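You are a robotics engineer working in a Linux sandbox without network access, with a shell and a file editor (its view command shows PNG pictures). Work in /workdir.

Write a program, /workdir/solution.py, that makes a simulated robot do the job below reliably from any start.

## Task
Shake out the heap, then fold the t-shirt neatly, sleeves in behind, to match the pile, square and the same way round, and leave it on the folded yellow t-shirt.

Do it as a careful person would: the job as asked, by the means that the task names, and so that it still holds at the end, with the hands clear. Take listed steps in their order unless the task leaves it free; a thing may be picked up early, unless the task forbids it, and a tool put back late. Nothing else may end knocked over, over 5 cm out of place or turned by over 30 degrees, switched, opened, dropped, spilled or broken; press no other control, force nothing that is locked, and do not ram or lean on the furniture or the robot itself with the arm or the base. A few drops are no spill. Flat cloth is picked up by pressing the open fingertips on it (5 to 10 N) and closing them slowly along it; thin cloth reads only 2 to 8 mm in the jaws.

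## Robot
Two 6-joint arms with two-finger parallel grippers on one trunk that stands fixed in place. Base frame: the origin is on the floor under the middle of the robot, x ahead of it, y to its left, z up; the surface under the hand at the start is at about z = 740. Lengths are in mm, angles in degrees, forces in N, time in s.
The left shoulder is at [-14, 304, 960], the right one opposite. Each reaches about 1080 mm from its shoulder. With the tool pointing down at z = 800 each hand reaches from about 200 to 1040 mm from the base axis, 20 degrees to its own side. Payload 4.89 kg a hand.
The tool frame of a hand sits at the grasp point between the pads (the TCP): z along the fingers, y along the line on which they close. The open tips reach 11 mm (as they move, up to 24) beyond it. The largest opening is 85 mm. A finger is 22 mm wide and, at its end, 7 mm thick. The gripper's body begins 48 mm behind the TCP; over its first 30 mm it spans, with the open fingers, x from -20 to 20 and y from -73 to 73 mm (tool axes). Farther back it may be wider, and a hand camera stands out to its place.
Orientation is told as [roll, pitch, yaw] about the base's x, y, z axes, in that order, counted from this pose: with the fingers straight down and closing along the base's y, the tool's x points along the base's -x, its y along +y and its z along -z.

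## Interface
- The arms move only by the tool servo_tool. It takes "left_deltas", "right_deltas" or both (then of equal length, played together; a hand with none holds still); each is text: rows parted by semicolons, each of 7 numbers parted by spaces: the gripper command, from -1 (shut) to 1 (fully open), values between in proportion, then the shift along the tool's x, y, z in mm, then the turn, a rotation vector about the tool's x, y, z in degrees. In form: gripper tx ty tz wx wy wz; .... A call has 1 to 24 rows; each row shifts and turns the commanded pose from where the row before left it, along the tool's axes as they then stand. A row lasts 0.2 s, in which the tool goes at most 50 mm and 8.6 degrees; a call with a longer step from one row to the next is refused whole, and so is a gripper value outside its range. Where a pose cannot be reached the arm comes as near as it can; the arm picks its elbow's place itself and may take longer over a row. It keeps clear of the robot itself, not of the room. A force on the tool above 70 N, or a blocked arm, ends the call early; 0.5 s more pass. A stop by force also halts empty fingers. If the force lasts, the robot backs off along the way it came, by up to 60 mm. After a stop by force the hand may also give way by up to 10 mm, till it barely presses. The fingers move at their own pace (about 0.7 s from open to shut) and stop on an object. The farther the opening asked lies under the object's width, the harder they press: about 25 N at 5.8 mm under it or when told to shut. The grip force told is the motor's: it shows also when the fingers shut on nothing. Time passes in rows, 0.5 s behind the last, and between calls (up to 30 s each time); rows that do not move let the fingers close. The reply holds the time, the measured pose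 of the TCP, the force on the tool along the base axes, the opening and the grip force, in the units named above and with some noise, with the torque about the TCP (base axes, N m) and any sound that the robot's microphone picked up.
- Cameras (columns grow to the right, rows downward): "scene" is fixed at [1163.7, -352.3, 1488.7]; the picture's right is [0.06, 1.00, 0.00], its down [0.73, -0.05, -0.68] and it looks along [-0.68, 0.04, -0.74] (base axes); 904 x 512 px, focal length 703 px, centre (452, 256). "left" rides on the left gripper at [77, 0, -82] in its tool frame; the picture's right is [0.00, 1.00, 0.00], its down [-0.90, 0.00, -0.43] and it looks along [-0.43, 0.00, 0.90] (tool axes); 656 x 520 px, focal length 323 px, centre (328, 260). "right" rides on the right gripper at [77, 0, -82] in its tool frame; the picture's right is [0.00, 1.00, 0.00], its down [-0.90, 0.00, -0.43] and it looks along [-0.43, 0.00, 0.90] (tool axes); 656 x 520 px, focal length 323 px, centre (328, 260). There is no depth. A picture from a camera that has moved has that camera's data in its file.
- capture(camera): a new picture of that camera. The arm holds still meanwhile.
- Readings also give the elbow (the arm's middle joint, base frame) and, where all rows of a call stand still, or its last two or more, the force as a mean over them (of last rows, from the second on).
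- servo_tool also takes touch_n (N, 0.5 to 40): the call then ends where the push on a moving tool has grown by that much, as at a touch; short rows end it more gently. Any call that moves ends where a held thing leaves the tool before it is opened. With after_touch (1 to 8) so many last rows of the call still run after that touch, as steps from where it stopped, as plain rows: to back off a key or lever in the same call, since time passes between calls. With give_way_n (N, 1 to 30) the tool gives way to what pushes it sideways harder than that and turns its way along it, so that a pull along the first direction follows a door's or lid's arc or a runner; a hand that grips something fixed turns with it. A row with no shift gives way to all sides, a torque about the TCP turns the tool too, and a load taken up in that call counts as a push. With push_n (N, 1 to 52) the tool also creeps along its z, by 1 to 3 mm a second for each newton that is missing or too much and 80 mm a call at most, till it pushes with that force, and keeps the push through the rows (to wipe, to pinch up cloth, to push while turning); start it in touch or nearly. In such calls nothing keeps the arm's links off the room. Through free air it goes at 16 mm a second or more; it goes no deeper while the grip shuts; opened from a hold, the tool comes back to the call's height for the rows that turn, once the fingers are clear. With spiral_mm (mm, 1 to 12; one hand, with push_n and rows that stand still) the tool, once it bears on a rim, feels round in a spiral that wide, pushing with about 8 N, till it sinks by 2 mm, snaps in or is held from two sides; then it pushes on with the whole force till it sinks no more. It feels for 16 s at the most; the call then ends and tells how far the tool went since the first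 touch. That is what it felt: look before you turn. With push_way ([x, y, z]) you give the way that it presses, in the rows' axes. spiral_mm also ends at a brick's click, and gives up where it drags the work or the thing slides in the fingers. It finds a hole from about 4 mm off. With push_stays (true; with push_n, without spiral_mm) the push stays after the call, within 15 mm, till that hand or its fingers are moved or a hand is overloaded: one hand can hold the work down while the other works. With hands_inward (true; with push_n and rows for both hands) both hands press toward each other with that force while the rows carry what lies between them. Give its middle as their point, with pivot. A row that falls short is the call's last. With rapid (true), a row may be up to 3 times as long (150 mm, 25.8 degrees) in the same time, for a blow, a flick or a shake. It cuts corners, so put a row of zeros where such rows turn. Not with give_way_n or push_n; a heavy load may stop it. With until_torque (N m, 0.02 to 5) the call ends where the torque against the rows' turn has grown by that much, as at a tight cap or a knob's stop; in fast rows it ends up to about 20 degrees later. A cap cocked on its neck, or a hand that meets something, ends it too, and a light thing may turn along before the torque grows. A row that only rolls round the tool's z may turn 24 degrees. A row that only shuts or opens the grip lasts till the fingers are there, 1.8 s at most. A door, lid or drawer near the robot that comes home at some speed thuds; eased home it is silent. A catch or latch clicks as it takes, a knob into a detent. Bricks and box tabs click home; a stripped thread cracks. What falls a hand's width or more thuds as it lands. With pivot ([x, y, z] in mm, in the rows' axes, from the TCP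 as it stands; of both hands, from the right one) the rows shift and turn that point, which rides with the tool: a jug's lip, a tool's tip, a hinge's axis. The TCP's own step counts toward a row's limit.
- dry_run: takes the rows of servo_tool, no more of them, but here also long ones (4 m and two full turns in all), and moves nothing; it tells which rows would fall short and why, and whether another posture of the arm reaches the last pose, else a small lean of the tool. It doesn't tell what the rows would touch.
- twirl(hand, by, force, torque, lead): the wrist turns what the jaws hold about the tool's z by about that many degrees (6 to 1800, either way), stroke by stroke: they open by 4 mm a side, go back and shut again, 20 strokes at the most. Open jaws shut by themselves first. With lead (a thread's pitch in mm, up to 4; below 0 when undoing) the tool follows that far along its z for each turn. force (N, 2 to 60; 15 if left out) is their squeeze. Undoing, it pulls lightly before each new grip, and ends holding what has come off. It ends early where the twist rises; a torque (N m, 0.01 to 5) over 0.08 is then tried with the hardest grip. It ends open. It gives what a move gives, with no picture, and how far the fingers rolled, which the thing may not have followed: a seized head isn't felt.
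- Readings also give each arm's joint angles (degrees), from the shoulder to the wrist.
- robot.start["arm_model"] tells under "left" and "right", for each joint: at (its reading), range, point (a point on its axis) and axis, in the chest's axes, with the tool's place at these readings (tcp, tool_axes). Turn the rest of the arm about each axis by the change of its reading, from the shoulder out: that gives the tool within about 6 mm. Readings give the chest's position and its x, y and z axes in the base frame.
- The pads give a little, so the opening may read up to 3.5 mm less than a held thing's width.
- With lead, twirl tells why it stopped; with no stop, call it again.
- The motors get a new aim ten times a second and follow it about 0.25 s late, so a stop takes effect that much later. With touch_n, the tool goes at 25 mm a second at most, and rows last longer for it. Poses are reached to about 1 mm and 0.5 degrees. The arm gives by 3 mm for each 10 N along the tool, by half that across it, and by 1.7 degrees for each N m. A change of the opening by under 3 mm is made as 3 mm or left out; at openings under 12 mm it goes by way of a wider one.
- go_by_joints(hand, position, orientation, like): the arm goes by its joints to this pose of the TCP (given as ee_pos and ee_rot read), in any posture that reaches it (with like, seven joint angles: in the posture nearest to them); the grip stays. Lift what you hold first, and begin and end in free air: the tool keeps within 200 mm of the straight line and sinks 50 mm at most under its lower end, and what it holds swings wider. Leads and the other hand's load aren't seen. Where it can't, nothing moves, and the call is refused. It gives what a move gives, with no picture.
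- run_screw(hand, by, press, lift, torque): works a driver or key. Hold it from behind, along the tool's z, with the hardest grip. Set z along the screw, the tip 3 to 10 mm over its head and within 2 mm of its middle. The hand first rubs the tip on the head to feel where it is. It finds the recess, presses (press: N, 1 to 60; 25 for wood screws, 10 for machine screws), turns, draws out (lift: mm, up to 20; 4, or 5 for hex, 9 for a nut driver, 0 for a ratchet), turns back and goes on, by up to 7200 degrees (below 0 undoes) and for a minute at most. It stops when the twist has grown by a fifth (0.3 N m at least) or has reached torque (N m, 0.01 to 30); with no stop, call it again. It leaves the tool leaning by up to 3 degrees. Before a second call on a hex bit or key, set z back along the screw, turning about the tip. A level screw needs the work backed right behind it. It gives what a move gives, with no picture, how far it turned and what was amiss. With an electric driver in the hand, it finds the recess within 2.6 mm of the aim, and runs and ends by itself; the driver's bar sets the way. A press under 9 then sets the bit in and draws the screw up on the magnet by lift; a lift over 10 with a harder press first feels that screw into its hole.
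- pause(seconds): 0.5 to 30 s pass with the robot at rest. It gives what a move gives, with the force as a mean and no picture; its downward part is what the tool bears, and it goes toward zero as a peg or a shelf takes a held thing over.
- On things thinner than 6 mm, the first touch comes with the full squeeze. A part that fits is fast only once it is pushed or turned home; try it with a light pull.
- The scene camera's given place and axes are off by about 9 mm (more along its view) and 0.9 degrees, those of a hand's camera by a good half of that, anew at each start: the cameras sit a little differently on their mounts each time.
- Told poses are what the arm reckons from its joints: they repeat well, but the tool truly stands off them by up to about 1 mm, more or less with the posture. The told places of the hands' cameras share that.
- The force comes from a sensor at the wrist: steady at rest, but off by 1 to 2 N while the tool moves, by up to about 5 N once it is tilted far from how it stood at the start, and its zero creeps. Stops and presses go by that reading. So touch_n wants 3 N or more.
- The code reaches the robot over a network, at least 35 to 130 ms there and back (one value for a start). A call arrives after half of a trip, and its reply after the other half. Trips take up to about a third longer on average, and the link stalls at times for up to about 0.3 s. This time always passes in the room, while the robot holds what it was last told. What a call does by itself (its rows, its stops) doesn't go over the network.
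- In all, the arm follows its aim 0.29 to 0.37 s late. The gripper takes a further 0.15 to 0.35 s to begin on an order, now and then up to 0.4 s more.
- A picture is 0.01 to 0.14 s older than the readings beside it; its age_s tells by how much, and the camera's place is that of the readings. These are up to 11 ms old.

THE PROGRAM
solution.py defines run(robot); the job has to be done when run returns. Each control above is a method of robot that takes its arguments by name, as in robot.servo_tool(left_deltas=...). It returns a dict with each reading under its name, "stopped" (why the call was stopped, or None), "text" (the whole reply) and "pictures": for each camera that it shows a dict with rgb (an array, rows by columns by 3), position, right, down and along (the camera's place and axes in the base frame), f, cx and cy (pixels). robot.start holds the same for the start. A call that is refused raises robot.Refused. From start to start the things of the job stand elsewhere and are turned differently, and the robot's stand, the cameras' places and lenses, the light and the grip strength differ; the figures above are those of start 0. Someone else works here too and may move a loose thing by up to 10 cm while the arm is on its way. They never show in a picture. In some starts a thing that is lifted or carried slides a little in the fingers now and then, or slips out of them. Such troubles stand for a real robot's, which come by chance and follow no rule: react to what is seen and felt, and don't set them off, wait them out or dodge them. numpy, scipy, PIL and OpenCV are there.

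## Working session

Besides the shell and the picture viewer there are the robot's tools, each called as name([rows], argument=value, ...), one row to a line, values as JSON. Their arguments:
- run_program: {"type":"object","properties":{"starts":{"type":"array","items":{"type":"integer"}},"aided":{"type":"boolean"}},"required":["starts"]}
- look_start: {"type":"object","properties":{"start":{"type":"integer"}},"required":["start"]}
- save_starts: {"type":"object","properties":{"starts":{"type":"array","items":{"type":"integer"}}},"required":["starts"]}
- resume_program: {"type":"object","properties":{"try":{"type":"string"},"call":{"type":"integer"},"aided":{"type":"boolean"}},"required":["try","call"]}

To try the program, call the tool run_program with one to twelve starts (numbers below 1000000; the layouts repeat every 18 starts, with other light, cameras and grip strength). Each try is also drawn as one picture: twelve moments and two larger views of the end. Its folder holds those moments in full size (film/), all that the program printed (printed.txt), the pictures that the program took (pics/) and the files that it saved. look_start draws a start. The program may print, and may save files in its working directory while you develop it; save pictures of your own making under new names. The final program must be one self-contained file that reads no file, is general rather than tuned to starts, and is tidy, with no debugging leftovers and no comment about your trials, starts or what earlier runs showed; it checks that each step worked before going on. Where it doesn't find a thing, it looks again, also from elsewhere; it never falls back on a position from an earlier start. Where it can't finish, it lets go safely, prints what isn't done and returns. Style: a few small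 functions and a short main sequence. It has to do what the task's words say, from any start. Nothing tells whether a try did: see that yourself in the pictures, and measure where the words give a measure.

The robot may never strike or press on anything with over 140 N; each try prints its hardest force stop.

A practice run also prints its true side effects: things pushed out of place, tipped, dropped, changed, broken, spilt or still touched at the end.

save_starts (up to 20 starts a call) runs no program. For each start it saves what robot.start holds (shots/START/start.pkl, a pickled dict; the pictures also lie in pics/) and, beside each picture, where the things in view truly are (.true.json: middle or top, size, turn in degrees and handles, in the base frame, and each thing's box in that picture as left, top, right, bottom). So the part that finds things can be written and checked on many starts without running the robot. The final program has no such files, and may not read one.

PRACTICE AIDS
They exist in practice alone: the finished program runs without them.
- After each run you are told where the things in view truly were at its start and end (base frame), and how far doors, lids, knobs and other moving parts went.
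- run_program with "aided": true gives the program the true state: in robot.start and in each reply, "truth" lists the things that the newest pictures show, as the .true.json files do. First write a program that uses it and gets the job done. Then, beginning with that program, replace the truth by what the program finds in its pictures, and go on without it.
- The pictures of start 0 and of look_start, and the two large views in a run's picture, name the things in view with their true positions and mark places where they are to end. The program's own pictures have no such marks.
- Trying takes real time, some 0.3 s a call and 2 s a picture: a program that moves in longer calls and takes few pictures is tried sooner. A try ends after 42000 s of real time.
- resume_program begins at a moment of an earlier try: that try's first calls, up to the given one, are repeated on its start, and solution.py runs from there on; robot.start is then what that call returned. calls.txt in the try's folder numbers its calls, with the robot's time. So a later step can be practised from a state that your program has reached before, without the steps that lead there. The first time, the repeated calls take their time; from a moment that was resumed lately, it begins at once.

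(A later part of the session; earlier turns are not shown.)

View /tmp/a.png

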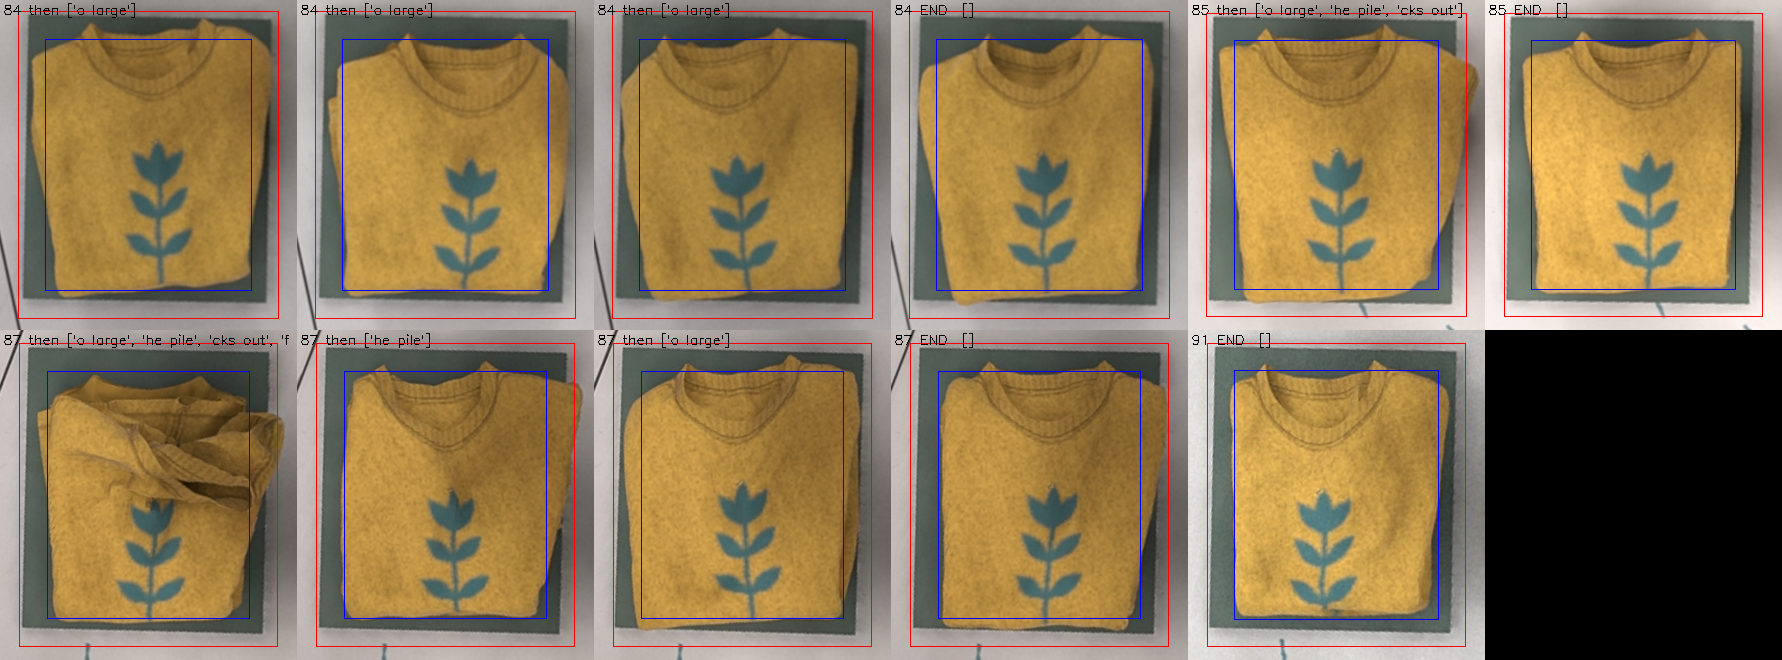

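View /tmp/b.png

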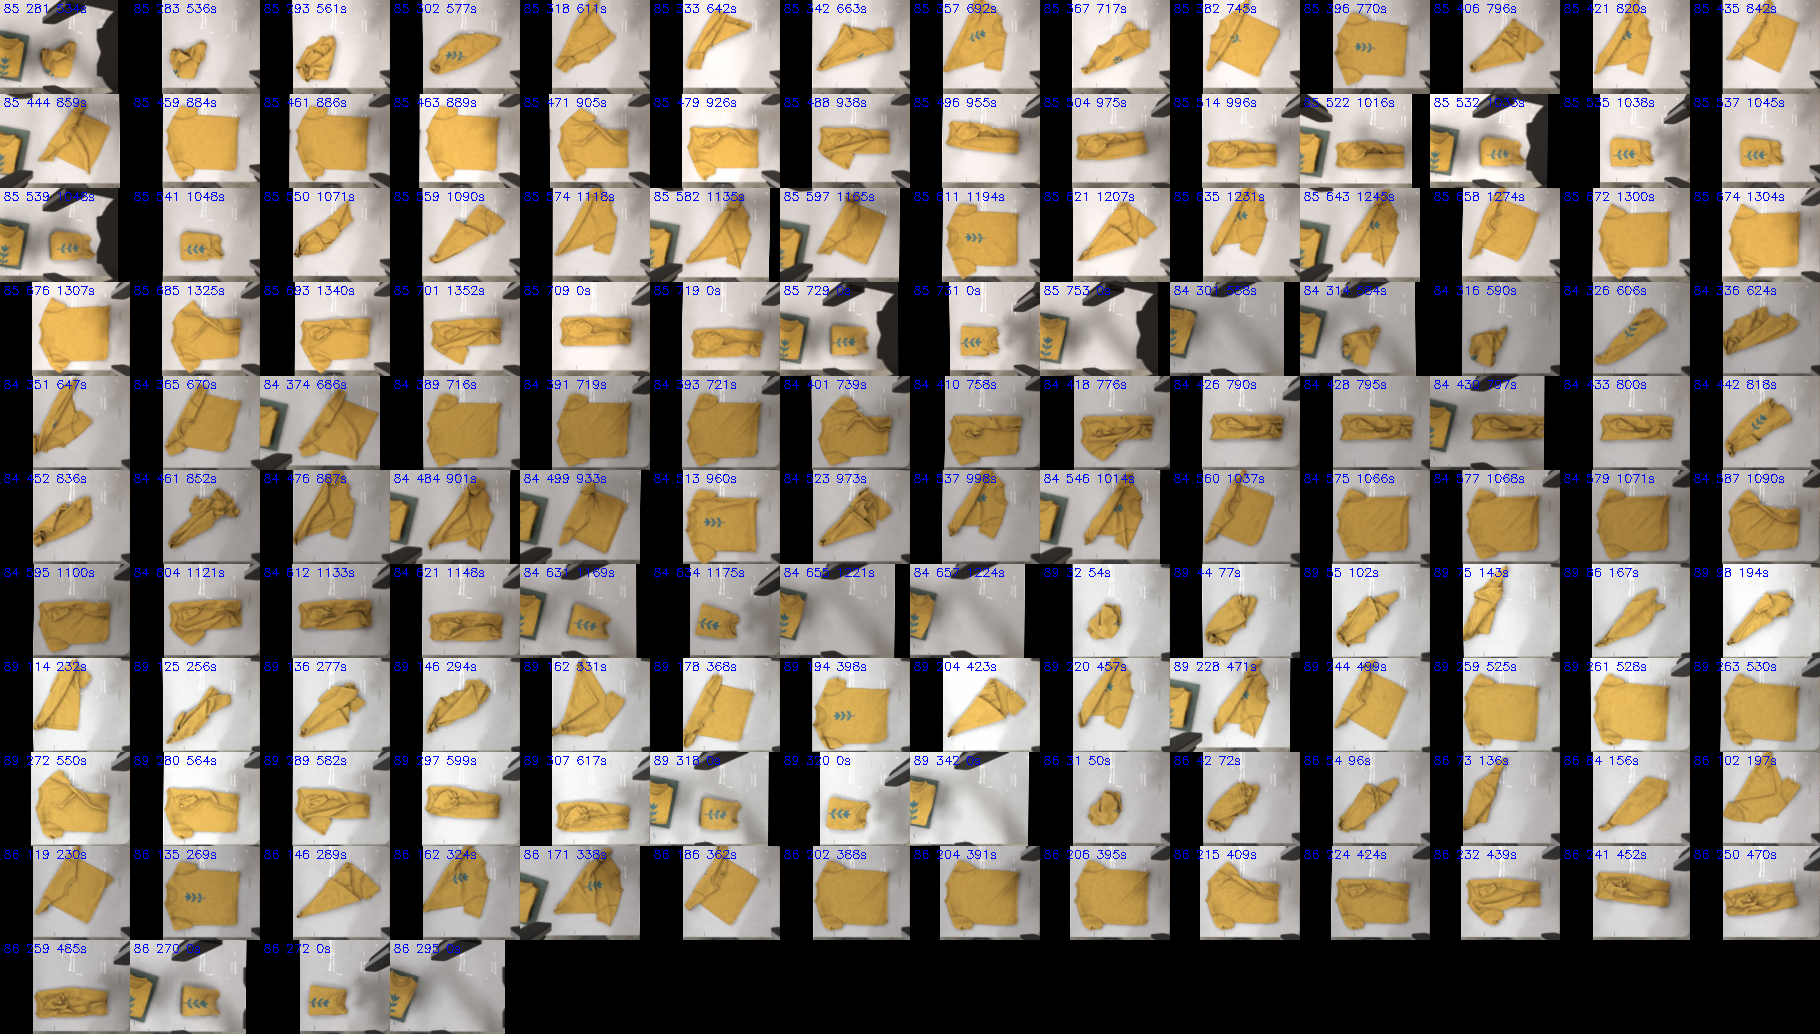

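View /workdir/runs/054_start91/film.png

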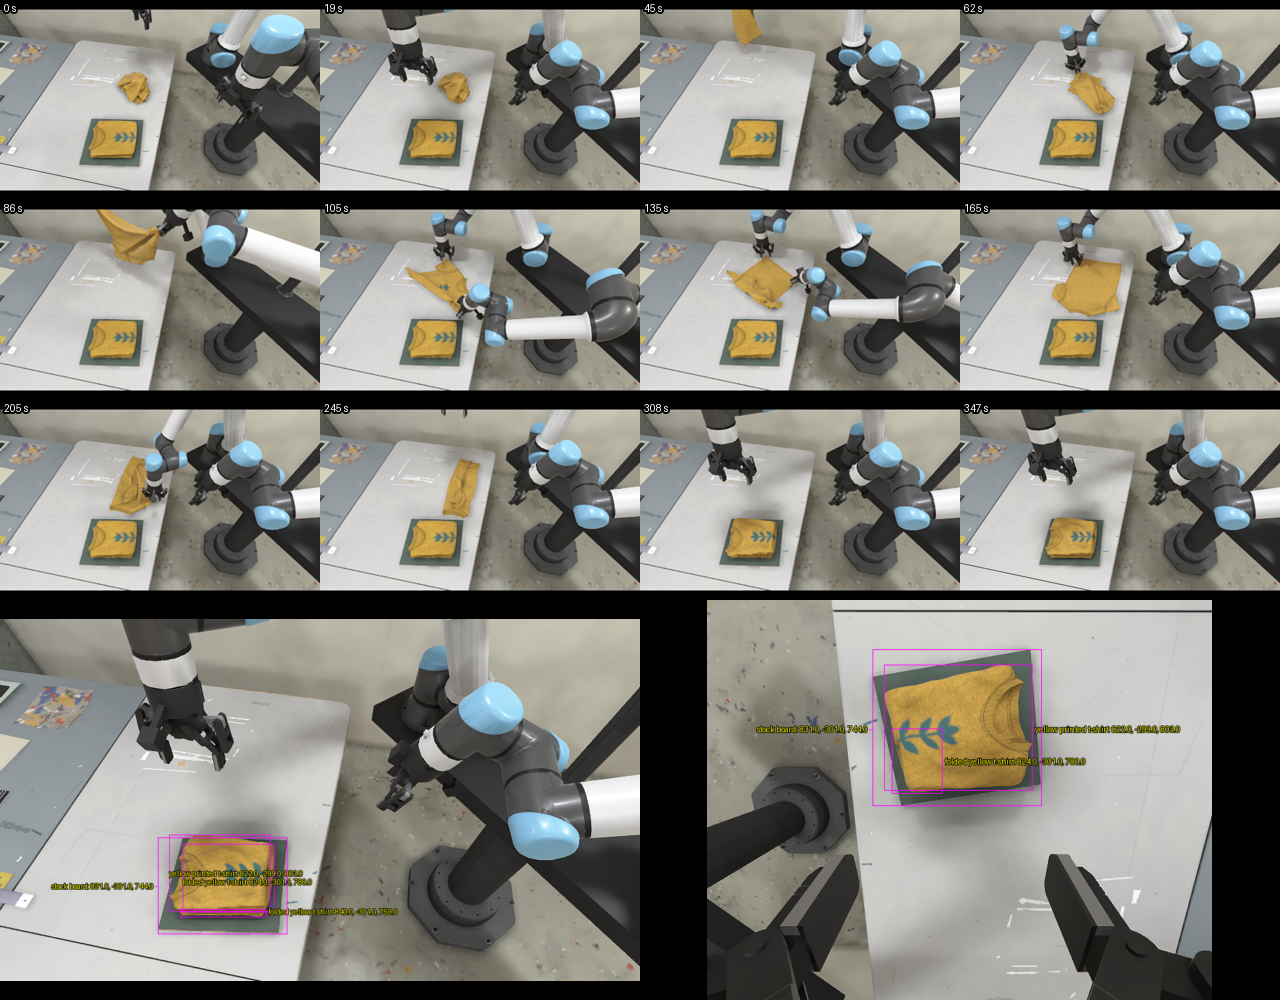

